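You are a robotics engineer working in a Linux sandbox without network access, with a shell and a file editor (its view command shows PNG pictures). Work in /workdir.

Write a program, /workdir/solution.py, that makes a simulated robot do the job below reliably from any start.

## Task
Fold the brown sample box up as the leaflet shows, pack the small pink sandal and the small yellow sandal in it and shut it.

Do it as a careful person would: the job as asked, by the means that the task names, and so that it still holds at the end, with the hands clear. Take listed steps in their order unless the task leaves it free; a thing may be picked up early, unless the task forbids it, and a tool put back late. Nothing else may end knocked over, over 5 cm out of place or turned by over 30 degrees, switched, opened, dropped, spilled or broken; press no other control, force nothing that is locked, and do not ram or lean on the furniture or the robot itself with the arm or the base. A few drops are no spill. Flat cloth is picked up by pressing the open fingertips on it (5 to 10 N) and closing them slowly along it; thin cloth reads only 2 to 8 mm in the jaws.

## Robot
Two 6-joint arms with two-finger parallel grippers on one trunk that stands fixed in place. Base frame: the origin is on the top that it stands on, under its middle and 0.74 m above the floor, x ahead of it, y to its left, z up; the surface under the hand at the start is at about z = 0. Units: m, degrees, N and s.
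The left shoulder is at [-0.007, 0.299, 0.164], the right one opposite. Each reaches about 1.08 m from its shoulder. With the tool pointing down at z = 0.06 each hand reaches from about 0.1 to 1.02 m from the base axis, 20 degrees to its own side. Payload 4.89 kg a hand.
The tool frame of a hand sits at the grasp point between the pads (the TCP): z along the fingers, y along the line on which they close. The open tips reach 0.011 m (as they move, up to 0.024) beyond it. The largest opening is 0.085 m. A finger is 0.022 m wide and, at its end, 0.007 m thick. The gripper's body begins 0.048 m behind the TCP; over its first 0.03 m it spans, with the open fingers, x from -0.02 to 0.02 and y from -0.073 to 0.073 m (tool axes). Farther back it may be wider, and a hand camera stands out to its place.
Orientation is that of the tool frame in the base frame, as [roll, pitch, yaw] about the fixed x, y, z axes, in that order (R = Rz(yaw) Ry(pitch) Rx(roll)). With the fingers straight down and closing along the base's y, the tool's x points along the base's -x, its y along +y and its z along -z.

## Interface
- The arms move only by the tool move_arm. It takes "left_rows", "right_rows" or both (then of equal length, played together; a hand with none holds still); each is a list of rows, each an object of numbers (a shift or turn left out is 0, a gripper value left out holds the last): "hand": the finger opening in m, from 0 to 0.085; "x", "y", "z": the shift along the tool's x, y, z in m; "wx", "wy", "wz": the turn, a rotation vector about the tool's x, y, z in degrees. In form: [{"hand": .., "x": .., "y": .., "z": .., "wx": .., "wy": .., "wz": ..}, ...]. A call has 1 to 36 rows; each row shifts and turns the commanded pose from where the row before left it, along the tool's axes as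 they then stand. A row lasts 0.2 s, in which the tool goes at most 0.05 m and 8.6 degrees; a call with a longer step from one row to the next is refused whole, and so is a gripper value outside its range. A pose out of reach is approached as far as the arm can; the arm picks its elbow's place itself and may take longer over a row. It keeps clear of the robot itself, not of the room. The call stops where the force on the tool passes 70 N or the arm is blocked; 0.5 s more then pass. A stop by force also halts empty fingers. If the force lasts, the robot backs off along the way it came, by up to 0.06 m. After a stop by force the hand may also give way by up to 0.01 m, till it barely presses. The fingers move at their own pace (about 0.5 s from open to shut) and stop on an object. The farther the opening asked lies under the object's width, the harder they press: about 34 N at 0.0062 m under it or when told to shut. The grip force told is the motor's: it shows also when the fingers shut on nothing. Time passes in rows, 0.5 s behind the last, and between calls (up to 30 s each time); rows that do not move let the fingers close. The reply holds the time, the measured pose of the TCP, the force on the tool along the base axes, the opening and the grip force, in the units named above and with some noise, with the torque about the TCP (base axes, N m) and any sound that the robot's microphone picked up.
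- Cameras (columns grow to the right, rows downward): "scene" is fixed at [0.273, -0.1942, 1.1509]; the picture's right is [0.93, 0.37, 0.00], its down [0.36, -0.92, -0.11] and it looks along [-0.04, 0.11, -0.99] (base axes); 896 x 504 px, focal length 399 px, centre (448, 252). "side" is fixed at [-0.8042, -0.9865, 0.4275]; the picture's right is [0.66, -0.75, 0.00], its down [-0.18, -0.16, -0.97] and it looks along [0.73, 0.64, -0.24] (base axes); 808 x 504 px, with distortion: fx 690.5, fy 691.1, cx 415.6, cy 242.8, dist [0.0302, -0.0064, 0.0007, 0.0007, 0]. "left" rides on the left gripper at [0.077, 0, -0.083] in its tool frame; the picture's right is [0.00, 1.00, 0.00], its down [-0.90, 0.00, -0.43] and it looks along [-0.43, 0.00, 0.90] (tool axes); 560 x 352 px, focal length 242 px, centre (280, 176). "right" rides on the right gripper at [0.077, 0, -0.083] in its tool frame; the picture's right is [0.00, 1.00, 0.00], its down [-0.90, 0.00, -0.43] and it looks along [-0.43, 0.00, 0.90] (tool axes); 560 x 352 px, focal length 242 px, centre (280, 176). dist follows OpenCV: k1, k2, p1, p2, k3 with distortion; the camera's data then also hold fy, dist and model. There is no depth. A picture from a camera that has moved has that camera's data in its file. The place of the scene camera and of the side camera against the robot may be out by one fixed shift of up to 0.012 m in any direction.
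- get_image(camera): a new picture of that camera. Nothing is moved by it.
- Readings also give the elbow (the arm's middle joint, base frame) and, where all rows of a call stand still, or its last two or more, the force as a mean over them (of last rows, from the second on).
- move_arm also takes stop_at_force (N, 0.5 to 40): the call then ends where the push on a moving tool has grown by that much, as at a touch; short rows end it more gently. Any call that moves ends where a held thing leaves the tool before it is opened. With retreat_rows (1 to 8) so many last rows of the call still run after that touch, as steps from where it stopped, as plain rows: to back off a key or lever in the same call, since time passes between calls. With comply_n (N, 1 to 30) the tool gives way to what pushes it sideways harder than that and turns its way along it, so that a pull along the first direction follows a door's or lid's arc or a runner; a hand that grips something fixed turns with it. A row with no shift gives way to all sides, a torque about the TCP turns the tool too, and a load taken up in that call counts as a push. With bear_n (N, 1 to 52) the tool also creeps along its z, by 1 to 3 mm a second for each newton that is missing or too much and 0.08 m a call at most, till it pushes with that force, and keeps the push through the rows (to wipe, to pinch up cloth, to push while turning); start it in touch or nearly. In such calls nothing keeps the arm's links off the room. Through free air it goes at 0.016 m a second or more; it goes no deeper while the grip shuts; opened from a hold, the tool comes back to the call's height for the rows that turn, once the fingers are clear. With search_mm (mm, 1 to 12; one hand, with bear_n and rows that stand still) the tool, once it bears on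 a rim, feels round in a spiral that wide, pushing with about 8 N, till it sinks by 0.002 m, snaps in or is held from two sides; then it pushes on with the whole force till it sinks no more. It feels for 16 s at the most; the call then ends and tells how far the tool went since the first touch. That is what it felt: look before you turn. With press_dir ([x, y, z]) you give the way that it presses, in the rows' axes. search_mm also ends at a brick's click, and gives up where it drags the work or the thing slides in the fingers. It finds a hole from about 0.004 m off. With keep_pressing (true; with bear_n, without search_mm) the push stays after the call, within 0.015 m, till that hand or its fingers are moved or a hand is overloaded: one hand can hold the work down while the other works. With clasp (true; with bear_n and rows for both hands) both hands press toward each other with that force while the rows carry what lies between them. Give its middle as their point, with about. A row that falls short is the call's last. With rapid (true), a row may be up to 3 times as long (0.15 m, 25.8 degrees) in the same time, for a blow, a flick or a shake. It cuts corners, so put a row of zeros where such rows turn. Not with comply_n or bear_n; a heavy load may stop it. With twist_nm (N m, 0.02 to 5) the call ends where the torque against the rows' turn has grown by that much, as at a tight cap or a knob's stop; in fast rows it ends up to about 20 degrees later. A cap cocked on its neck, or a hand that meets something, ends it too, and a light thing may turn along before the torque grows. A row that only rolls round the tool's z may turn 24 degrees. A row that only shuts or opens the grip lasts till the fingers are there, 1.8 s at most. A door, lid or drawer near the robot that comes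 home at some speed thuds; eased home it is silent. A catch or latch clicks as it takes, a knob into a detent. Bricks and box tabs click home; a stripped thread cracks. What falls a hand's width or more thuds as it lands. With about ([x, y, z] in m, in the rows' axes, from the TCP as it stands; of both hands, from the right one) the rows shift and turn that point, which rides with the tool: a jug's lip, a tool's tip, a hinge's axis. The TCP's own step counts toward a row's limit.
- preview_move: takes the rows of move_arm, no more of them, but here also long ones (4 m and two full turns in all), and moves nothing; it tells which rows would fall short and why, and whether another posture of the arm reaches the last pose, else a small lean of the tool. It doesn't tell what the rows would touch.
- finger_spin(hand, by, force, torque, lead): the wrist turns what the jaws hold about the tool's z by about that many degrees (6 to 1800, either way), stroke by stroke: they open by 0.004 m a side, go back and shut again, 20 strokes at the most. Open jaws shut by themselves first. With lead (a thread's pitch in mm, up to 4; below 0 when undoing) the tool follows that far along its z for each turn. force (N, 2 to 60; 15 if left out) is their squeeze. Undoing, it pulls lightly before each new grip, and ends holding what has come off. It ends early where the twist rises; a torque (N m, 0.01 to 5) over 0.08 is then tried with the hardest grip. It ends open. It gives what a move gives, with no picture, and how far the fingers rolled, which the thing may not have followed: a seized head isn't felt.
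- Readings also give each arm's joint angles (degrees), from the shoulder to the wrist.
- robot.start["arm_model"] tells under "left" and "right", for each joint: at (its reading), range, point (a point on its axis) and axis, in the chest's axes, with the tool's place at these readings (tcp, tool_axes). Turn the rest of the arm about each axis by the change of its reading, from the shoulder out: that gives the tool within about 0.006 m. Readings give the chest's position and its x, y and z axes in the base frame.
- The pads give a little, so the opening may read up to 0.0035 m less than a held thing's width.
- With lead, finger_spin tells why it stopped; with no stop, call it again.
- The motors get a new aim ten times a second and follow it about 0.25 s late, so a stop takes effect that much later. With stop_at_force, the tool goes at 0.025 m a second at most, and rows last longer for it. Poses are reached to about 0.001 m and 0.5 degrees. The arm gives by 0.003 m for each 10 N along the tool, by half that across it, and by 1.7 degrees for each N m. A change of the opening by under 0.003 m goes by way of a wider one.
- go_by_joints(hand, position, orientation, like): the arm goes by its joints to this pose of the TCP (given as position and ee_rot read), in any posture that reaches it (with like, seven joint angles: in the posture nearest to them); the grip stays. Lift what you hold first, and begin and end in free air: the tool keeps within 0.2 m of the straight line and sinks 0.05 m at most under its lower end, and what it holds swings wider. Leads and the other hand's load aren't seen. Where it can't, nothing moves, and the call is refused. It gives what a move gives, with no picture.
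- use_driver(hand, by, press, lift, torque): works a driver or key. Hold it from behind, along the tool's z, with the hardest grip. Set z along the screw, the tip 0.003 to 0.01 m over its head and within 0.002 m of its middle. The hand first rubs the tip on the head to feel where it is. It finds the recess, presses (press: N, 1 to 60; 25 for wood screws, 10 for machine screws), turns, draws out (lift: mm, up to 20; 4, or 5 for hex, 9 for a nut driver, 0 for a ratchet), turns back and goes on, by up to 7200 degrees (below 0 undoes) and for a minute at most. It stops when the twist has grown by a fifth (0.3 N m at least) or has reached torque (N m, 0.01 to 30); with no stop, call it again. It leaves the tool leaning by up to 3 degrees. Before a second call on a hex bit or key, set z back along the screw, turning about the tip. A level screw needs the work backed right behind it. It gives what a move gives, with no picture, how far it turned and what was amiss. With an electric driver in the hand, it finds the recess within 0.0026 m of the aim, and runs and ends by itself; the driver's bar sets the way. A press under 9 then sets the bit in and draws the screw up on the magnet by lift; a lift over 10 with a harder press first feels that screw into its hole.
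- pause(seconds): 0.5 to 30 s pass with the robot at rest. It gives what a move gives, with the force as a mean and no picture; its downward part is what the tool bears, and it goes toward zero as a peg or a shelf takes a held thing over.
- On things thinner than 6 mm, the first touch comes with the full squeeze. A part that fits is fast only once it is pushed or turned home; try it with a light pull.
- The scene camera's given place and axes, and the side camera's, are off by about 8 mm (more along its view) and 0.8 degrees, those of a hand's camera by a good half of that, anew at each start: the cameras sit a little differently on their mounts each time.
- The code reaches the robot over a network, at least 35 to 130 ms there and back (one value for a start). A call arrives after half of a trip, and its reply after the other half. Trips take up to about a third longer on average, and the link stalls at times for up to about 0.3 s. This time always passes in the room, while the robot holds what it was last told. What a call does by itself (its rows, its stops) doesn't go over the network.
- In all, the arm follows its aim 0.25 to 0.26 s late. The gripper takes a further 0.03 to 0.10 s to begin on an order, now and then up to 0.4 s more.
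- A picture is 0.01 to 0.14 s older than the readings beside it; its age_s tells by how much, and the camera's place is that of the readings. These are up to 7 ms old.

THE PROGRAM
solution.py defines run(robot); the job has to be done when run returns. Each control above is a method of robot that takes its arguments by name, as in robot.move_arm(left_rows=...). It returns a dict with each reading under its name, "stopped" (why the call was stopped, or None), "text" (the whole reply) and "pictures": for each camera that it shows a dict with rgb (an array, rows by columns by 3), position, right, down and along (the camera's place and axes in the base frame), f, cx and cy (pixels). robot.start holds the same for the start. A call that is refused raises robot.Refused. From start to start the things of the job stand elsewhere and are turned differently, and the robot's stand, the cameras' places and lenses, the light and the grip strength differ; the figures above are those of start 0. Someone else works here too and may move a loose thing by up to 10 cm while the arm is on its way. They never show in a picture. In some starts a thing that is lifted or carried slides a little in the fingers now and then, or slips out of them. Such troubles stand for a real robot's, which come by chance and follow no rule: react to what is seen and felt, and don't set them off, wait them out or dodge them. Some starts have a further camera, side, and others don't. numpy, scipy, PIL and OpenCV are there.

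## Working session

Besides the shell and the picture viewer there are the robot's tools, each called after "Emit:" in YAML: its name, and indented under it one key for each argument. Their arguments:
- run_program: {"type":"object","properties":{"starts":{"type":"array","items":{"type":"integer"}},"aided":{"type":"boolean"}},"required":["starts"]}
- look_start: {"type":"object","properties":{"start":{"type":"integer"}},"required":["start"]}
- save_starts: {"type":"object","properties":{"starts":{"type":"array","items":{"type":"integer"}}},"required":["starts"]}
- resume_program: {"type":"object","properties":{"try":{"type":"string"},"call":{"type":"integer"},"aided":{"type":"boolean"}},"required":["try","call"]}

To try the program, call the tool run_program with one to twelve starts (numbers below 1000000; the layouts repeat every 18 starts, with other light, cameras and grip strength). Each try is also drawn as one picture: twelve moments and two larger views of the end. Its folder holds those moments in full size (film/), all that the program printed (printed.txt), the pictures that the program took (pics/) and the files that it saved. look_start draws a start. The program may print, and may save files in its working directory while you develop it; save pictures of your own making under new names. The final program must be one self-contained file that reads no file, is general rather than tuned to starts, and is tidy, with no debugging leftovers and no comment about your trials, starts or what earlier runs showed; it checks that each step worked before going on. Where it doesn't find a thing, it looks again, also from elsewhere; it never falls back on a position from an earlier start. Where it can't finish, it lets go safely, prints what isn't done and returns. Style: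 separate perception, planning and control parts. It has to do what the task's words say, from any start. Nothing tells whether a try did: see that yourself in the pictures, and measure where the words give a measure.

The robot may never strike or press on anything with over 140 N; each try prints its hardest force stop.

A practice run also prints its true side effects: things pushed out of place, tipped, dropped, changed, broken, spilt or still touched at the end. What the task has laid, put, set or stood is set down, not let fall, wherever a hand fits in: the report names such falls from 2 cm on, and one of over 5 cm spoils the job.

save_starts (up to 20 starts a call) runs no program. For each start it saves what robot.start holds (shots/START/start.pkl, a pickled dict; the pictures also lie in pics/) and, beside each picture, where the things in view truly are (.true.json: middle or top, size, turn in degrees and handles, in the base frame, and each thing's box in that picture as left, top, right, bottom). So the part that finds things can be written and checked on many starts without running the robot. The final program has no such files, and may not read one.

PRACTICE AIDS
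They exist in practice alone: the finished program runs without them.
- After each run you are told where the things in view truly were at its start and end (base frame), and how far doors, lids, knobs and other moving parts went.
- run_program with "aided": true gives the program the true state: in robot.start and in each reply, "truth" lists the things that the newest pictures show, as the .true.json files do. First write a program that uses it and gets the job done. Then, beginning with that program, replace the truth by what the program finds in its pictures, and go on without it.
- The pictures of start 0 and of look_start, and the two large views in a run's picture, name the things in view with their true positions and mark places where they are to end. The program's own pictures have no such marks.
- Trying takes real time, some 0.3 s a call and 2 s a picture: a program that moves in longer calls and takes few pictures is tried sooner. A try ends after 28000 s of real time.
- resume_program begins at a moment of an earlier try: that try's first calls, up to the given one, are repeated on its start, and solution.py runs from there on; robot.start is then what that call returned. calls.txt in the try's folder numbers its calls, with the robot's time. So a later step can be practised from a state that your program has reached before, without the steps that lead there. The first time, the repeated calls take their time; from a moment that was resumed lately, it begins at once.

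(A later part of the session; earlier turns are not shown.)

```bash
cd /workdir && wc -l src/*.py && cat tools/b.sh tools/l.sh && cat src/a_base.py src/b_kin.py
```

```text
   71 src/a_base.py
  143 src/b_kin.py
  212 src/c_plan.py
  147 src/d_ctrl.py
  221 src/e_fold.py
   32 src/f_pack.py
  266 src/j_job.py
   57 src/z_dev.py
 1149 total
#!/bin/bash
# b.sh exp.py [run call]
cd /workdir; cat src/[a-y]_*.py src/z_dev.py $1 > solution.py
python3 - $2 $3 >> solution.py <<'P'
import sys,json,glob
r=None
if len(sys.argv)>2:
    r=[int(sys.argv[2]),None]
    for f in glob.glob('runs/%s*/**/aims.txt'%sys.argv[1],recursive=True):
        for l in open(f):
            j=json.loads(l)
            if j[0]==r[0]: r=j
print('RESUME=',r)
print('''_run=run
def run(robot):
    import traceback
    try: _run(robot)
    except Exception as e: log('EXC',repr(e)[:300],[f.lineno for f in traceback.extract_tb(e.__traceback__)],traceback.extract_tb(e.__traceback__)[-1].line)''')
P
python3 -m py_compile solution.py; date
#!/bin/bash
cd /workdir; d=$(ls -d runs/* | sort | tail -n ${1:-1} | head -n 1); echo $d; cat $(find $d -name log.txt) | cut -c1-260
import math
import re

import cv2
import numpy as np
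from scipy import ndimage, optimize
from scipy.spatial.transform import Rotation

# ----------------------------------------------------------------------------------------------
# Geometry
# ----------------------------------------------------------------------------------------------

UP = np.array([0.0, 0.0, 1.0])
HANDS = ("left", "right")
OTHER = {"left": "right", "right": "left"}


def vec(*parts):
    return np.array(parts, float)


def unit(v):
    v = np.asarray(v, float)
    return v / math.sqrt(v @ v)


def cross(a, b):
    return vec(a[1] * b[2] - a[2] * b[1], a[2] * b[0] - a[0] * b[2], a[0] * b[1] - a[1] * b[0])


def sind(angle):
    return math.sin(math.radians(angle))


def cosd(angle):
    return math.cos(math.radians(angle))


def wrap(angle):
    return (angle + 180.0) % 360.0 - 180.0


def heading(angle):
    return vec(cosd(angle), sind(angle), 0.0)


def azimuth(v):
    return math.degrees(math.atan2(v[1], v[0]))


def turn(axis, angle):
    x, y, z = unit(axis)
    k = np.array([[0, -z, y], [z, 0, -x], [-y, x, 0]])
    return np.eye(3) + sind(angle) * k + (1 - cosd(angle)) * (k @ k)


def frame(z, x):
    """Tool axes with the fingers along z and the camera side as near to x as can be."""
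    z = unit(z)
    x = unit(x - z * (x @ z))
    return np.column_stack([x, cross(z, x), z])


def pointing_down(yaw, lean=0.0, toward=0.0):
    """Fingers down, camera side at azimuth yaw, the wrist leaning toward another azimuth."""
    return turn(heading(toward + 90), lean) @ frame(-UP, heading(yaw))


def steps(first, last, size):
    return np.linspace(first, last, max(1, math.ceil(abs(last - first) / size - 1e-9)) + 1)[1:]

# ----------------------------------------------------------------------------------------------
# Planning: arm kinematics and clearances
# ----------------------------------------------------------------------------------------------

MIRROR = {"right": vec(1, 1, 1), "left": vec(1, -1, 1)}
SHOULDER = vec(0.06, -0.42, 0.164)
JOINT_RANGE = np.array([[-170, 170], [-95, 112], [2, 164], [-66, 273], [-170, 170], [-175, 175]], float)
UPPER_ARM, FOREARM, WRIST_OFFSET, WRIST_LINK, TOOL_LENGTH = 0.425, 0.392, 0.134, 0.1, 0.242
RADII = vec(0.082, 0.06, 0.05, 0.055, 0.038, 0.04, 0.04, 0.04,
            0.042, 0.024, *[0.011, 0.011, 0.018, 0.018, 0.014, 0.014], *[0.006] * 4)
FOREARM_LINK, HAND_LINK, PAD_LINK = 4, 8, 16
POLE = (np.array([[(0, 0, 0), (0, 0, 0.04)], [(0.03, 0, 0.085), (-0.1, 0, 0.085)], [(-0.01, 0, 0.09), (-0.16, 0, 1.0)]]),
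        vec(0.05, 0.035, 0.02))


def tip_reach(opening):
    """How far the fingertips stand out beyond the grasp point."""
    return np.sqrt(0.0575 ** 2 - (opening / 2 - 0.0057) ** 2) - 0.033


def dots(a, b):
    return (a * b).sum(-1)


def level(angles):
    return np.stack([np.cos(angles), np.sin(angles), 0 * angles], -1)


def inverse_kinematics(hand, positions, axes):
    """The joint angles for each of the tool poses; not a number where a pose is out of reach."""
    m = MIRROR[hand]
    z, x = axes[..., 2] * m, axes[..., 0] * m
    wrist = positions * m - TOOL_LENGTH * z - SHOULDER
    with np.errstate(invalid="ignore"):
        pan = np.arctan2(wrist[..., 1], wrist[..., 0]) - np.arcsin(WRIST_OFFSET / np.hypot(wrist[..., 0], wrist[..., 1]))
        ahead, aside = level(pan), level(pan + np.pi / 2)
        link = np.cross(z, aside)
        size = np.sqrt(dots(link, link))
        link /= np.where(size < 0.2, np.nan, size)[..., None]
        root = wrist - WRIST_LINK * link
        r, h = dots(root, ahead), root[..., 2]
        elbow = np.arccos((r * r + h * h - UPPER_ARM ** 2 - FOREARM ** 2) / (2 * UPPER_ARM * FOREARM))
        lift = np.arctan2(r, h) - np.arctan2(FOREARM * np.sin(elbow), UPPER_ARM + FOREARM * np.cos(elbow))
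        q = np.degrees(np.stack([pan, lift, elbow, lift + elbow - np.arctan2(-link[..., 2], dots(link, ahead)),
                                 np.arccos(dots(z, aside)), np.arctan2(dots(np.cross(x, link), z), -dots(link, x))], -1))
        q[..., 3] = (q[..., 3] + 66) % 360 - 66
    return q


def forward_kinematics(hand, q):
    """The tool's place and axes, and the two ends of each arm link, for each set of joint angles."""
    m, q = MIRROR[hand], np.radians(q)
    ahead, aside = level(q[..., 0]), level(q[..., 0] + np.pi / 2)
    lift, elbow, bend, tilt, roll = (q[..., i, None] for i in range(1, 6))
    upper = np.sin(lift) * ahead + np.cos(lift) * UP
    fore = np.sin(lift + elbow) * ahead + np.cos(lift + elbow) * UP
    link = np.cos(lift + elbow - bend) * ahead - np.sin(lift + elbow - bend) * UP
    z = np.cos(tilt) * aside + np.sin(tilt) * np.cross(aside, link)
    x = -np.cos(roll) * link - np.sin(roll) * np.cross(z, link)
    shoulder = SHOULDER + 0 * aside
    hub = shoulder + 0.138 * aside
    joint = shoulder + 0.007 * aside + UPPER_ARM * upper
    first = joint + FOREARM * fore
    second = first + (WRIST_OFFSET - 0.007) * aside
    wrist = second + WRIST_LINK * link
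    links = np.array([(shoulder - 0.16 * UP, shoulder - 0.01 * UP), (hub - 0.1 * aside, hub + 0.02 * aside),
                      (hub, hub + 0.4 * upper), (joint + 0.02 * aside, joint + 0.14 * aside),
                      (joint + 0.01 * fore, first), (first - 0.02 * aside, first + 0.12 * aside),
                      (second - 0.01 * link, second + 0.11 * link), (wrist - 0.02 * z, wrist + 0.06 * z)])
    return ((wrist + TOOL_LENGTH * z) * m, np.stack([x * m, np.cross(z * m, x * m), z * m], -1),
            np.moveaxis(links, (0, 1), (-3, -2)) * m)


def hand_links(opening):
    """The gripper's body, camera, knuckles and pads in the tool frame."""
    t, half, o = tip_reach(opening), opening / 2, 0 * opening
    links = [((o, o, o - 0.15), (o, o, o - 0.1)), ((o + 0.08, o - 0.008, o - 0.09), (o + 0.08, o + 0.008, o - 0.09))]
    links += [((o, s * (half + 0.022), t - 0.052), (o, s * (0.052 + opening * 0.12), -0.065 - opening / 4)) for s in (1, -1)]
    links += [((o, s * (half + 0.008), t - 0.05), (o, o + s * 0.013, o - 0.077)) for s in (1, -1)]
    links += [((o, s * (half + 0.012), t - 0.045), (o, s * (half + 0.02), t - 0.052)) for s in (1, -1)]
    links += [((o + x, s * (half + 0.004), t - 0.005), (o + x, s * (half + 0.008), t - 0.04))
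              for s in (1, -1) for x in (-0.006, 0.006)]
    return np.moveaxis(np.array(links), (0, 1, 2), (-3, -2, -1))


def capsule_gap(first, second):
    """The least distance between two sets of capsules, each as (pairs of ends, radii)."""
    a, b = first[0][..., 0, :], second[0][..., 0, :]
    u, v = first[0][..., 1, :] - a, second[0][..., 1, :] - b
    bt, vt = b.swapaxes(-1, -2), v.swapaxes(-1, -2)
    uu, uv, vv = dots(u, u)[..., None] + 1e-12, u @ vt, dots(v, v)[..., None, :] + 1e-12
    uw, vw = dots(u, a)[..., None] - u @ bt, a @ vt - dots(v, b)[..., None, :]
    ww = dots(a, a)[..., None] + dots(b, b)[..., None, :] - 2 * a @ bt
    s = np.clip((uv * vw - vv * uw) / np.maximum(uu * vv - uv * uv, 1e-14), 0, 1)
    t = np.clip((uv * s + vw) / vv, 0, 1)
    s = np.clip((uv * t - uw) / uu, 0, 1)
    apart = np.sqrt(np.abs(ww + s * (s * uu + 2 * uw - 2 * t * uv) + t * (t * vv - 2 * vw)))
    return (apart - first[1][:, None] - second[1]).min((-1, -2))


class Postures:
    """One arm at an array of joint angles, as capsules."""

    def __init__(self, hand, q, openings):
        self.hand, self.reached = hand, ~np.isnan(q).any(-1)
        self.q, self.openings = np.nan_to_num(q), openings + np.zeros(q.shape[:-1])
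        self.positions, self.axes, arm = forward_kinematics(hand, self.q)
        gripper = hand_links(self.openings) @ self.axes.swapaxes(-1, -2)[..., None, :, :]
        self.links = np.concatenate([arm, gripper + self.positions[..., None, None, :]], -3)

    @classmethod
    def along(cls, hand, *paths):
        """The postures at the tool poses of paths that are all of one length."""
        positions, axes, openings = (np.array([[pose[i] for pose in path] for path in paths]) for i in range(3))
        return cls(hand, inverse_kinematics(hand, positions, axes), openings)

    def __getitem__(self, index):
        return Postures(self.hand, self.q[index], self.openings[index])

    def part(self, first=0, last=None):
        return self.links[..., first:last, :, :], RADII[first:last]

    def lowest(self, first, last=None):
        return (self.links[..., first:last, :, 2].min(-1) - RADII[first:last]).min(-1)

    def own_margin(self):
        """What is to spare toward the joint limits, the table, the pole and the arm itself."""
        joints = np.minimum(self.q - JOINT_RANGE[:, 0], JOINT_RANGE[:, 1] - self.q).min(-1)
        beyond = self.part(FOREARM_LINK + 1, PAD_LINK)
        return np.where(self.reached, np.min([
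            (joints - 3) * 0.003, self.lowest(FOREARM_LINK, HAND_LINK + 2) - 0.01, capsule_gap(self.part(1), POLE),
            capsule_gap(beyond, self.part(0, 1)) - 0.025, capsule_gap(beyond, self.part(1, 3)) - 0.045,
            capsule_gap(self.part(HAND_LINK, PAD_LINK), self.part(FOREARM_LINK, FOREARM_LINK + 1)) - 0.045], 0), -1.0)

    def margin_to(self, other):
        """What is to spare toward the other arm in all of its postures."""
        gaps = []
        for own, others, least in (((0, HAND_LINK), (0, PAD_LINK - 4), 0.042), ((HAND_LINK, PAD_LINK - 4), (0, HAND_LINK), 0.042),
                                   ((HAND_LINK, PAD_LINK - 4), (HAND_LINK, PAD_LINK - 4), 0.025)):
            ends, radii = other.part(*others)
            ends = ends.reshape(-1, 2, 3)
            gaps.append(capsule_gap(self.part(*own), (ends, np.resize(radii, len(ends)))) - least)
        return np.min(gaps, 0)
```

```bash
cd /workdir && cat src/c_plan.py src/d_ctrl.py
```

```text
# ----------------------------------------------------------------------------------------------
# Planning: the room, the box and free paths
# ----------------------------------------------------------------------------------------------

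CARD = 0.003
HALF_U, HALF_V, WALL, RIM = 0.1015, 0.0865, 0.058, 0.061
EAR_V, EAR = 0.083, 0.06
INNER_V, INNER = 0.151, 0.056
LID_V, LID, FLAP_V, FLAP = -0.145, 0.1625, -0.3075, 0.05
WING_U, WING = 0.097, 0.0495


class Failed(Exception):
    """A step that can't be done or didn't work."""


class Box:
    """The box's place: u runs to its left side, v to its front wall."""

    def __init__(self, x, y, angle):
        self.origin, self.angle = vec(x, y, 0.0), wrap(angle)
        self.u, self.v = heading(angle), heading(angle + 90)

    def at(self, u, v, z=0.0):
        return self.origin + u * self.u + v * self.v + z * UP

    def local(self, point):
        return (np.asarray(point) - self.origin) @ np.column_stack([self.u, self.v, UP])


def standing_parts(box, folded):
    """The box's raised panels as capsules."""
    lines = []
    for side in (1, -1):
        if ("side", side) in folded:
            lines.append((side * HALF_U, -EAR_V, side * HALF_U, EAR_V))
            for end in (1, -1):
                angle = 82 if ("ear", side, end) in folded else -41
                lines.append((side * HALF_U, end * EAR_V,
                              side * (HALF_U - EAR * sind(angle)), end * (EAR_V + EAR * cosd(angle))))
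    if "front" in folded:
        lines.append((-HALF_U, EAR_V, HALF_U, EAR_V))
    if "back" in folded:
        ajar = [(box.at(u, v, z), box.at(-u, v, z)) for u, v, z in ((0.09, -0.25, 0.13), (0.09, -0.22, 0.17), (0.09, -0.18, 0.085))]
        ajar += [(box.at(u, -0.135, 0.1), box.at(u, -0.2, 0.155)) for u in (WING_U, -WING_U)]
    tall = len(lines)
    lines += [(side * WING_U, LID_V - 0.03, side * WING_U, FLAP_V + 0.015) for side in (1, -1) if ("wing", side) in folded]
    if "flap" in folded:
        lines.append((-0.085, FLAP_V, 0.085, FLAP_V))
    ends = np.array([(box.at(*line[:2], z), box.at(*line[2:], z)) for i, line in enumerate(lines)
                     for z in (0.02, 0.04, 0.056 if i < tall else 0.048)])
    if "back" in folded:
        ends = np.concatenate([ends, ajar])
    return (ends, np.full(len(ends), CARD / 2)) if lines else None


class Room:
    """What stands round the work place, as capsules and the leaflet's slope."""

    def __init__(self):
        self.heaps = (np.array([[(0.43, -0.02, 0.01), (0.43, 0.03, 0.01)], [(0.13, -0.72, -0.04), (0.13, -0.72, -0.04)],
                                [(0.34, -0.62, -0.03), (0.6, -0.62, -0.03)]]), vec(0.115, 0.15, 0.11))
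        self.leaflet_x = 0.49
        self.walls = self.lid = None

    def margin(self, postures, walls=False):
        ends, radii = postures.part(FOREARM_LINK)
        x, y, z = np.moveaxis(ends, -1, 0)
        leaflet = np.max([(self.leaflet_x + 0.7 * z - x) / 1.22, z - 0.27, -0.55 - y, y + 0.05], axis=0)
        margins = [postures.own_margin(), (leaflet.min(-1) - radii).min(-1), capsule_gap((ends, radii), self.heaps)]
        if walls and self.walls:
            margins.append(capsule_gap((ends, radii), self.walls))
        if walls and self.lid:
            margins.append(capsule_gap(postures.part(0, PAD_LINK - 4), self.lid))
        return np.min(margins, 0)

    def path_margins(self, postures, walls=False):
        """The least margin along each path; a jump of the wrist counts as a failure."""
        jumps = (np.abs(np.diff(postures.q, axis=-2)) > 120).any((-1, -2))
        return np.where(jumps, -1.0, self.margin(postures, walls).min(-1))


def free_path(start, goal, margin):
    """Joint angles from start to goal along which margin(q) doesn't get worse than at the ends."""
    least = min(0.0, *margin(np.array([start, goal]))) - 0.002

    def reach(a, b):
        shares = steps(0, 1, 2.5 / max(2.5, np.abs(b - a).max()))
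        blocked = margin(a + (b - a) * shares[:, None]) < least
        return np.argmax(blocked) / len(shares) if blocked.any() else 1.0

    if reach(start, goal) == 1.0:
        return [start, goal]
    rng = np.random.default_rng(1)
    low = np.maximum(np.minimum(start, goal) - vec(35, 35, 45, 45, 30, 40), JOINT_RANGE[:, 0])
    high = np.minimum(np.maximum(start, goal) + vec(35, 35, 45, 45, 30, 40), JOINT_RANGE[:, 1])
    low[4], high[4] = max(low[4], 20), min(high[4], 160)
    weight = vec(1, 1, 1, 0.5, 0.5, 0.2)
    trees = [([start], [-1]), ([goal], [-1])]

    def grow(tree, target):
        near = int(np.argmin(np.abs((np.array(tree[0]) - target) * weight).sum(1)))
        share = reach(tree[0][near], target)
        if share > 0:
            tree[0].append(tree[0][near] + (target - tree[0][near]) * (share if share == 1.0 else 0.8 * share))
            tree[1].append(near)
        return share

    def branch(tree):
        nodes, i = [], len(tree[0]) - 1
        while i >= 0:
            nodes.append(tree[0][i])
            i = tree[1][i]
        return nodes

    for count in range(400):
        first, second = trees[count % 2], trees[1 - count % 2]
        if grow(first, rng.uniform(low, high)) > 0 and grow(second, first[0][-1]) == 1.0:
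            path = branch(trees[0])[::-1] + branch(trees[1])[1:]
            for _ in range(40):
                if len(path) < 3:
                    break
                i = int(rng.integers(len(path) - 2))
                j = int(rng.integers(i + 1, len(path) - 1))
                a = path[i] + (path[i + 1] - path[i]) * rng.uniform() ** 2
                b = path[j + 1] + (path[j] - path[j + 1]) * rng.uniform() ** 2
                if reach(path[i], path[j + 1]) == 1.0:
                    path = path[:i + 1] + path[j + 1:]
                elif reach(a, b) == 1.0:
                    path = path[:i + 1] + [a, b] + path[j + 1:]
            return path
    return None


def tip_pose(tip, axes, opening=0.0):
    """The tool pose that has the middle between the fingertips at tip."""
    return tip - tip_reach(opening) * axes[:, 2], axes, opening


def opened(pose, opening):
    return pose[0], pose[1], opening


def backed(pose, distance):
    return pose[0] - distance * pose[1][:, 2], pose[1], pose[2]


def raised(pose, height):
    return pose[0] + height * UP, pose[1], pose[2]


LEANING = [(lean, pointing_down(yaw, lean, toward)) for lean in (0, 17, 34)
           for toward in (range(0, 360, 45) if lean else (0,)) for yaw in range(0, 360, 45)]
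TIPS, ENOUGH = vec(0.011, 0.007, 0), 0.016


def scores(room, postures, costs, walls=False):
    return np.minimum(room.path_margins(postures, walls), 0.03) - costs


def touching(spot, normal, axes):
    """The pose in which the closed fingertips touch a surface at the spot."""
    return tip_pose(spot + axes @ (TIPS * np.clip(20 * normal @ axes, -1, 1)), axes)


def pins(spots, cost=0.0):
    """The ways (cost, pose) to press the fingertips down on one of the spots."""
    return [(cost + lean * 1e-4, touching(spot, UP, axes)) for spot in spots for lean, axes in LEANING]


def pressing_poses(room, hand, holds):
    """Those of the holds that the hand can take: poses, postures and scores."""
    costs, poses = zip(*holds)
    postures = Postures.along(hand, *[(pose, backed(pose, 0.07)) for pose in poses])
    own = scores(room, postures, vec(*costs), True)
    kept = np.flatnonzero(own > -0.005)
    return [poses[i] for i in kept], postures[kept, 0], own[kept]


def plan_pair(room, options, pinned=None):
    """The best of the options (cost, path, holds, detail): one hand follows the path while the other takes
    a hold, for all of the path or for as many poses as pinned tells."""
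    options, best, presses = list(options), (-0.005, None), {}
    costs = vec(*[option[0] for option in options])
    postures = {hand: Postures.along(hand, *[option[1] for option in options]) for hand in HANDS}
    ranked = sorted(((own, hand, i) for hand in HANDS for i, own in enumerate(scores(room, postures[hand], costs))),
                    reverse=True)
    for own, hand, i in ranked:
        if own <= best[0] or best[0] >= ENOUGH:
            break
        _, _, holds, detail = options[i]
        if (hand, id(holds)) not in presses:
            presses[hand, id(holds)] = pressing_poses(room, OTHER[hand], holds)
        poses, holder, margins = presses[hand, id(holds)]
        if poses:
            margins = np.minimum(margins, holder.margin_to(postures[hand][i, :pinned]))
            if margins.max() > best[0]:
                best = (min(own, margins.max()), (hand, poses[np.argmax(margins)], detail))
    return best


def plan_alone(room, options, other, hands=HANDS):
    """The best of the options (cost, path) for one hand; other tells where the second hand stands."""
    options, best = list(options), (-0.005, None)
    for hand in hands:
        postures = Postures.along(hand, *[path for _, path in options])
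        margins = np.minimum(scores(room, postures, vec(*[cost for cost, _ in options])),
                             postures.margin_to(Postures.along(OTHER[hand], [other[OTHER[hand]]])).min(-1))
        if margins.max() > best[0]:
            best = (margins.max(), (hand, options[np.argmax(margins)][1]))
    return best

# ----------------------------------------------------------------------------------------------
# Control: the arms
# ----------------------------------------------------------------------------------------------

REST = {"left": (vec(0.3, 0.3, 0.3), pointing_down(180), 0.0),
        "right": (vec(-0.235, -0.625, 0.35), pointing_down(35), 0.0)}


class Arms:
    """Moves the hands along tool poses (position, axes, opening) and keeps track of their aims."""

    def __init__(self, robot, room):
        self.robot, self.room, self.reading = robot, room, robot.start
        self.aim = {hand: (*self.pose(hand), min(0.085, max(0.0, self.width(hand)))) for hand in HANDS}
        self.ceiling = 0.075

    def pose(self, hand):
        return (vec(*self.reading[hand + "_position"]),
                Rotation.from_euler("xyz", self.reading[hand + "_ee_rot"], degrees=True).as_matrix())

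    def force(self, hand):
        return vec(*self.reading[hand + "_contact_force"])

    def width(self, hand):
        return self.reading[hand + "_gripper_width"]

    def astray(self, hand, way):
        slack = 0.006 + 0.0005 * np.linalg.norm(self.force(hand)) + 0.02 * way
        return np.linalg.norm(self.pose(hand)[0] - self.aim[hand][0]) > slack

    def posture(self, hand):
        return Postures.along(hand, [self.aim[hand]])

    @staticmethod
    def between(start, path, step, swing):
        """The path cut into rows."""
        rows = []
        for pose in path:
            twist = Rotation.from_matrix(start[1].T @ pose[1]).as_rotvec()
            count = max(1, math.ceil(np.linalg.norm(pose[0] - start[0]) / step - 1e-9),
                        math.ceil(math.degrees(np.linalg.norm(twist)) / swing - 1e-9))
            rows += [(start[0] + (pose[0] - start[0]) * i / count,
                      start[1] @ Rotation.from_rotvec(twist * i / count).as_matrix(), pose[2])
                     for i in range(1, count + 1)]
            start = pose
        return rows

    def send(self, hand, poses, **options):
        rows, (position, axes, opening) = [], self.aim[hand]
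        for pose in poses:
            change = (*(axes.T @ (pose[0] - position)), *Rotation.from_matrix(axes.T @ pose[1]).as_rotvec(degrees=True))
            rows.append(dict(zip(("x", "y", "z", "wx", "wy", "wz"), map(float, change))))
            if abs(pose[2] - opening) > 1e-6:
                rows[-1]["hand"] = float(pose[2])
            position, axes, opening = pose
        self.reading = self.robot.move_arm(**{hand + "_rows": rows}, **options)
        way = np.linalg.norm(poses[-1][0] - self.aim[hand][0])
        self.aim[hand] = poses[-1]
        stopped = self.reading["stopped"]
        done = len(poses)
        if stopped:
            row = re.search(r"row (\d+)", stopped)
            done = min(done, int(row.group(1))) if row else done
        if stopped or self.astray(hand, way):
            self.aim[hand] = (*self.pose(hand), poses[done - 1][2])
            stopped = stopped or "fell short"
        return stopped, done

    def move(self, hand, *path, step=0.04, swing=7.5, settle=0, **options):
        """Follows the path; returns why it ended early, or None. A card's edge that leaves the pads is no stop."""
        rows = self.between(self.aim[hand], path, step, swing)
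        rows += [rows[-1]] * settle
        for _ in range(len(rows) // 36 + 12):
            stopped, done = self.send(hand, rows[:36], **options)
            if stopped and "held thing" not in stopped:
                return stopped
            rows = self.between(self.aim[hand], rows[done - 1:], step, swing) if stopped else rows[done:]
            if not rows:
                return None
        return "stopped again and again"

    def must(self, hand, *path, **options):
        stopped = self.move(hand, *path, **options)
        if stopped:
            raise Failed(f"the {hand} hand was stopped ({stopped})")

    def push(self, hand, direction, force, shifts):
        """Pushes that way with a steady force while the hand makes the shifts; returns why it was stopped, or None."""
        position, axes, opening = self.aim[hand]
        self.send(hand, [(position + shift, axes, opening) for shift in shifts],
                  bear_n=force, press_dir=[float(part) for part in direction @ axes])
        self.aim[hand] = (*self.pose(hand), opening)
        return self.reading["stopped"]

    def settle(self, hand, pose):
        """Goes to a pose in free air and takes the place it reads there as its aim."""
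        self.must(hand, pose, settle=2)
        self.aim[hand] = (*self.pose(hand), pose[2])

    def grip(self, hand, opening, settle=2):
        self.move(hand, (*self.aim[hand][:2], opening), settle=settle)
        return self.width(hand)

    def plan_travel(self, hand, pose, other):
        opening = max(pose[2], self.aim[hand][2])
        ends = Postures.along(hand, [(*end[:2], opening) for end in (self.aim[hand], pose)])
        lowest = min(self.ceiling, ends.lowest(HAND_LINK).min())

        def margin(q):
            postures = Postures(hand, q, opening)
            return np.min([self.room.margin(postures, True), postures.margin_to(other),
                           postures.lowest(HAND_LINK) - lowest], 0)

        if not ends.reached.all() or ends.margin_to(other)[0, 1] < -0.006:
            return None
        corners = free_path(*ends.q[0], margin)
        if corners is None:
            return None
        path, last = [], self.aim[hand]
        joints = np.array([a + (b - a) * share for a, b in zip(corners, corners[1:])
                           for share in steps(0, 1, 1 / max(1.0, np.abs(b - a).max()))])
        dense = [(position, axes, pose[2]) for position, axes in zip(*forward_kinematics(hand, joints)[:2])]
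        for here, ahead in zip(dense, dense[1:]):
            if (np.linalg.norm(ahead[0] - last[0]) > 0.047
                    or np.trace(last[1].T @ ahead[1]) < 1 + 2 * cosd(8.2)):
                path.append(here)
                last = here
        return path + [pose]

    def travel(self, hand, pose):
        """Goes through free air to the pose."""
        for _ in range(3):
            path = self.plan_travel(hand, pose, self.posture(OTHER[hand]))
            if path is None:
                raise Failed(f"no free path for the {hand} hand")
            stopped = self.move(hand, *path, step=0.048, swing=8.3)
            self.aim[hand] = (*self.pose(hand), pose[2])
            if not stopped:
                return
            log("travel stopped", stopped, self.pose(hand)[0], pose[0])
        raise Failed(f"the {hand} hand was stopped ({stopped})")

    def rest(self, hand):
        if np.linalg.norm(self.aim[hand][0] - REST[hand][0]) > 0.03:
            self.travel(hand, REST[hand])
```

```bash
cd /workdir && cat src/e_fold.py src/f_pack.py
```

```text
# ----------------------------------------------------------------------------------------------
# Planning: the folds
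# ----------------------------------------------------------------------------------------------

SIDE_FOLD, EAR_FOLD, WING_FOLD, FLAP_FOLD = 174, 165, 178, 130
EAR_GRIP, GUIDE_V = (0.053, 0.034), 0.0745
FINGER, LEDGE, RAKE = 0.0065, (0.0145, 0.009), -4


class Crease:
    """A crease that lies on the table, with the panel that hangs on it."""

    def __init__(self, middle, out, reach):
        self.middle, self.out, self.reach = middle + CARD / 2 * UP, out, reach
        self.along = cross(UP, out)

    def ray(self, angle):
        return cosd(angle) * self.out + sind(angle) * UP

    def point(self, angle, radius, along=0.0):
        return self.middle + along * self.along + radius * self.ray(angle)

    def grasp(self, angle, along, camera, opening, radius=0.05):
        return self.point(angle, radius, along), frame(-self.ray(angle), camera * self.along), opening


def side_crease(box, side):
    return Crease(box.at(side * HALF_U, 0), side * box.u, WALL + 0.0005)


def behind(angle):
    """Where upright closed fingertips stand from the spot that they touch on a panel at that angle."""
    share = np.interp(angle, (115, 150), (1, 0))
    return FINGER + share * (LEDGE[0] - FINGER), -share * LEDGE[1]


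class Stroke:
    """Closed fingertips on a flat panel: they push on its edge while it rises, then on its back."""

    def __init__(self, crease, along, yaw, lean):
        self.crease, self.along, self.lean = crease, along, lean
        self.axes = pointing_down(azimuth(crease.out) + yaw)
        self.start = self.at(crease.reach + FINGER + 0.009, 0.006, RAKE)

    def at(self, out, up, lean=0.0, along=None):
        """The fingertips that far out from the crease and over the table."""
        crease = self.crease
        tip = crease.point(0, out, self.along if along is None else along) + (up - CARD / 2) * UP
        return tip_pose(tip, turn(crease.along, lean) @ self.axes)

    def prise(self, radius, depth):
        """The arc on which friction takes the edge along."""
        return [self.at(radius * cosd(angle) + FINGER, radius * sind(angle) - depth, RAKE)
                for angle in (3, 7, 13, 20, 28, 36, 44, 52, 60, 68)]

    def pose(self, angle):
        reach = self.crease.reach
        if angle <= 90:
            return self.at(reach * cosd(angle) + LEDGE[0] - 0.002, max(0.002, reach * sind(angle) - 0.019))
        out, up = behind(angle)
        return self.at((reach - 0.008) * cosd(angle) + out - 0.002, (reach - 0.008) * sind(angle) + up,
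                       self.lean * np.interp(angle, (90, 135), (0, 1)),
                       np.interp(angle, (90, 150), (self.along, np.clip(self.along, -0.055, 0.055))))

    def arc(self, first, last, size):
        return [self.pose(angle) for angle in steps(first, last, size)]


def strokes(crease, places, last):
    """The ways to fold a flat panel over; places tells, for each place along its edge, the ways to pin the card."""
    for along, holds in places.items():
        for lean in (0, 25):
            for yaw in (90, -90):
                stroke = Stroke(crease, along, yaw, lean)
                yield lean * 2e-4, [raised(stroke.start, 0.085), stroke.start] + stroke.arc(45, last, 45), holds, stroke


def side_strokes(box, side, last):
    crease = side_crease(box, side)
    return strokes(crease, {along: pins([crease.point(0, -depth, along) + CARD / 2 * UP for depth in (0.12, 0.15, 0.18)])
                            for along in (0.0, -0.04, 0.04, -0.07, 0.07)}, last)


def wing_strokes(box, side, last):
    holds = pins([box.at(-side * u, v, CARD) for u in (0.02, 0.06) for v in (-0.175, -0.23, -0.28)])
    holds += pins([box.at(-side * u, -0.12, CARD) for u in (-0.02, 0.02)], 0.004)
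    return strokes(Crease(box.at(side * WING_U, -0.2425), side * box.u, WING), dict.fromkeys((0.0, 0.025, -0.025), holds), last)


def flap_strokes(box, last):
    holds = pins([box.at(u, v, CARD) for u in (0.0, 0.05, -0.05) for v in (-0.165, -0.195)])
    return strokes(Crease(box.at(0, FLAP_V), -box.v, FLAP), dict.fromkeys((0.0, 0.03, -0.03, 0.055, -0.055), holds), last)


def ear_twists(box, side, end, first):
    """An ear is grasped from above and turned round its upright crease."""
    corner, out = box.at(side * HALF_U, end * EAR_V, EAR_GRIP[1]), side * box.u
    holds = pins([box.at(u, v, CARD) for u, v in ((0, 0.18), (0.08, 0.19), (-0.08, 0.19), (-side * 0.04, -end * 0.03),
                                                  (0, -0.18), (0.08, -0.22), (0.12, -0.25), (0.07, -0.335))])
    for lean in (0, 15, -15):
        for camera in (1, -1):
            path = []
            for angle in (first, *steps(first, EAR_FOLD, 20)):
                ray = cosd(angle) * end * box.v - sind(angle) * out
                axes = frame(-cosd(lean) * UP - sind(lean) * ray, camera * ray)
                path.append(tip_pose(corner + (EAR_GRIP[0] - 0.01 * sind(lean)) * ray, axes))
            yield abs(lean) * 2e-4, path[::2] + path[-1:], holds, path


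def front_rolls(box):
    """The inner wall is raised and pushed on till the front wall stands; then the jaws roll it in."""
    crease = Crease(box.at(0, INNER_V - 0.002), box.v, WALL)
    holds = pins([box.at(u, v, CARD) for u in (0.0, 0.035, -0.035) for v in (-0.03, -0.05)])
    for along in (0.0, 0.02, -0.02):
        for yaw in (90, -90):
            stroke = Stroke(crease, along, yaw, 0)
            rise, roll = [], []
            for front, hook, radius in ((0, 100, 0.036), (20, 92, 0.034), (45, 85, 0.033), (70, 80, 0.033),
                                        (88, 80, 0.035), (90, 86, 0.04)):
                fold = Crease(box.at(0, HALF_V), box.v, 0).point(front, INNER_V - 0.002 - HALF_V, along)
                tip = fold + radius * crease.ray(front + hook) + CARD / 2 * crease.ray(front + hook - 90)
                out, up = behind(front + hook)
                rise.append(tip_pose(tip + out * box.v + up * UP, stroke.axes))
            for inner, outer, z in ((0.052, 0.08, 0.068), (0.052, 0.115, 0.068), (0.052, 0.115, 0.054),
                                    (0.052, 0.09, 0.05), (0.056, 0.088, 0.04), (0.063, 0.088, 0.03),
                                    (0.072, 0.088, 0.025)):
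                roll.append(tip_pose(box.at(0, (inner + outer) / 2, z) + along * crease.along, stroke.axes, outer - inner))
            path = [raised(stroke.start, 0.085), stroke.start, rise[2], rise[-1], roll[2], roll[-1]]
            yield abs(along) * 0.1, path, holds, (stroke, rise, roll)


def rim_presses(box):
    """Closed fingertips on the rolled front wall's top."""
    for u in (0.05, -0.05, 0.065, -0.065, 0.08, -0.08):
        for lean in (0, 15, 30):
            for yaw in (0, 90, 180, 270):
                axes = pointing_down(box.angle + yaw, lean, box.angle + (0 if u > 0 else 180))
                heel = (0.011 if yaw % 180 == 0 else FINGER) * sind(lean)
                pose = tip_pose(box.at(u, EAR_V, RIM + heel), axes)
                yield lean * 1e-4 + abs(u) * 0.03, [raised(pose, 0.03), pose]


def carry_paths(box, goal, sides=(1, -1)):
    """The box is slid to the goal by a side wall."""
    swing = wrap(goal.angle - box.angle)
    count = max(1, math.ceil(abs(swing) / 7), math.ceil(np.linalg.norm(goal.origin - box.origin) / 0.02))
    stages = [Box(*(box.origin + (goal.origin - box.origin) * share)[:2], box.angle + swing * share)
              for share in np.linspace(0, 1, count + 1)[1:]]
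    for side in sides:
        for along in (0.0, 0.03, -0.03):
            for camera in (1, -1):
                crease = side_crease(box, side)
                held = crease.grasp(90, along, camera, 0.0)
                start = (held[0] + 0.016 * crease.out, held[1], 0.07)
                yield abs(along) * 0.05, [backed(start, 0.06), start, (*held[:2], 0.035), held] + [
                    side_crease(stage, side).grasp(90, along, camera, 0.0) for stage in stages]


def lid_point(box, swing, along, far):
    """A point of the lid, far from its crease, when it has swung that much; the back wall goes first."""
    crease = Crease(box.at(0, -HALF_V), -box.v, 0)
    hinge = crease.point(min(90, 0.97 * swing), -LID_V - HALF_V, along)
    return hinge + far * crease.ray(swing), crease


def lid_sweep(box, last):
    """The room that the lid, its wings and its flap pass through, as capsules."""
    lines = []
    for swing in steps(0, last, 12):
        corner, crease = lid_point(box, swing, 0, LID)
        middle, inward = lid_point(box, swing, 0, 0.07)[0], FLAP * crease.ray(swing + 90)
        lines += [(point - 0.09 * box.u, point + 0.09 * box.u) for point in (corner, corner + inward, middle)]
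        lines += [(middle + inward + side * WING_U * box.u, corner + inward + side * WING_U * box.u) for side in (1, -1)]
    return np.array(lines), np.full(len(lines), 0.004)


def lid_lifts(box):
    """The lid is taken by a wing and stood up with the back wall, so that both stay ajar."""
    holds = pins([box.at(u, v, CARD) for u in (0.0, 0.05, -0.05) for v in (0.0, 0.035)])
    for side in (1, -1):
        for first, last in ((55, 140), (55, 125), (70, 135), (90, 135)):
            for camera in (1, -1):
                path = []
                for swing in (0, *steps(0, 90, 7.5)):
                    point, crease = lid_point(box, swing, side * WING_U, 0.1)
                    lean = first + (last - first) * swing / 90
                    path.append((point + 0.033 * crease.ray(swing + 90), frame(-crease.ray(lean), camera * crease.ray(lean + 90)), 0.0))
                yield (90 - last + first) * 1e-4 + (camera < 0) * 0.004, [backed(opened(path[0], 0.04), 0.06), *path[::4]], holds, path


def flap_guides(box, side):
    """Fingertips that pin the front wall and stand out over its inner edge, to guide the flap in."""
    holds = []
    for u in (0.04, 0.055, 0.07):
        for forward in (10, 16):
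            for aside in (0, 15, 30):
                axes = turn(box.v, side * aside) @ turn(box.u, -forward) @ frame(-UP, box.v)
                pose = tip_pose(box.at(side * u, GUIDE_V + TIPS[0], RIM + TIPS[1] * sind(aside)), axes)
                holds.append((aside * 1e-4 + (forward - 10) * 4e-4, pose))
    return holds


def lid_pushes(box):
    """The fingers' narrow side gets behind the lid that is ajar and pushes it over."""
    for side in (1, -1):
        holds = flap_guides(box, -side)
        for along in (0.0, 0.025, 0.05):
            for back, aside in ((0, 0), (15, 0), (30, 0), (0, 20), (15, 20), (30, 20)):
                for camera in (1, -1):
                    axes = turn(box.v, side * aside) @ turn(box.u, back) @ frame(-UP, camera * box.v)
                    path = []
                    for swing in (18, *steps(18, 180, 6)):
                        corner, crease = lid_point(box, swing, side * along, LID)
                        if swing < 90 - back:
                            path.append(touching(corner + 0.035 * axes[:, 2], crease.ray(-back), axes))
                        else:
                            spot = corner - np.interp(swing, (100, 150), (0.035, 0.06)) * crease.ray(swing)
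                            path.append(touching(spot + CARD / 2 * crease.ray(swing - 90), crease.ray(swing - 90), axes))
                    path.insert(0, (path[0][0] - 0.03 * box.v, *path[0][1:]))
                    yield (back + aside) * 1e-4 + along * 0.05, [backed(path[0], 0.1), *path[::4]], holds, path


# ----------------------------------------------------------------------------------------------
# Planning: the sandals
# ----------------------------------------------------------------------------------------------

SANDAL_LENGTH, SANDAL_WIDTH = 0.136, 0.053


class Sandal:
    """A sandal's middle and the way that its toe points."""

    def __init__(self, x, y, angle):
        self.middle, self.angle = vec(x, y, 0.0), wrap(angle)

    def spine(self):
        reach = (SANDAL_LENGTH - SANDAL_WIDTH) / 2
        return self.middle + np.linspace(-reach, reach, 7)[:, None] * heading(self.angle)

    def grasp(self, flip, lean, opening, height=0.0):
        """The jaws across the waist, their tips just over the ground."""
        axes = turn(heading(self.angle + 90), lean) @ pointing_down(self.angle + flip)
        tip = self.middle + (height + 0.002 + 0.011 * abs(sind(lean))) * UP
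        return tip - tip_reach(0.04) * axes[:, 2], axes, opening


def sandal_moves(sandal, goals, height=0.0):
    for cost, goal in goals:
        for flip in (0, 180):
            for lean in (0, 20, -20, 35, -35):
                pick, place = sandal.grasp(flip, lean, 0.07), goal.grasp(flip, lean, 0.06, height)
                yield cost + abs(lean) * 2e-4, [raised(pick, 0.12), pick, raised(place, 0.12), place]
```

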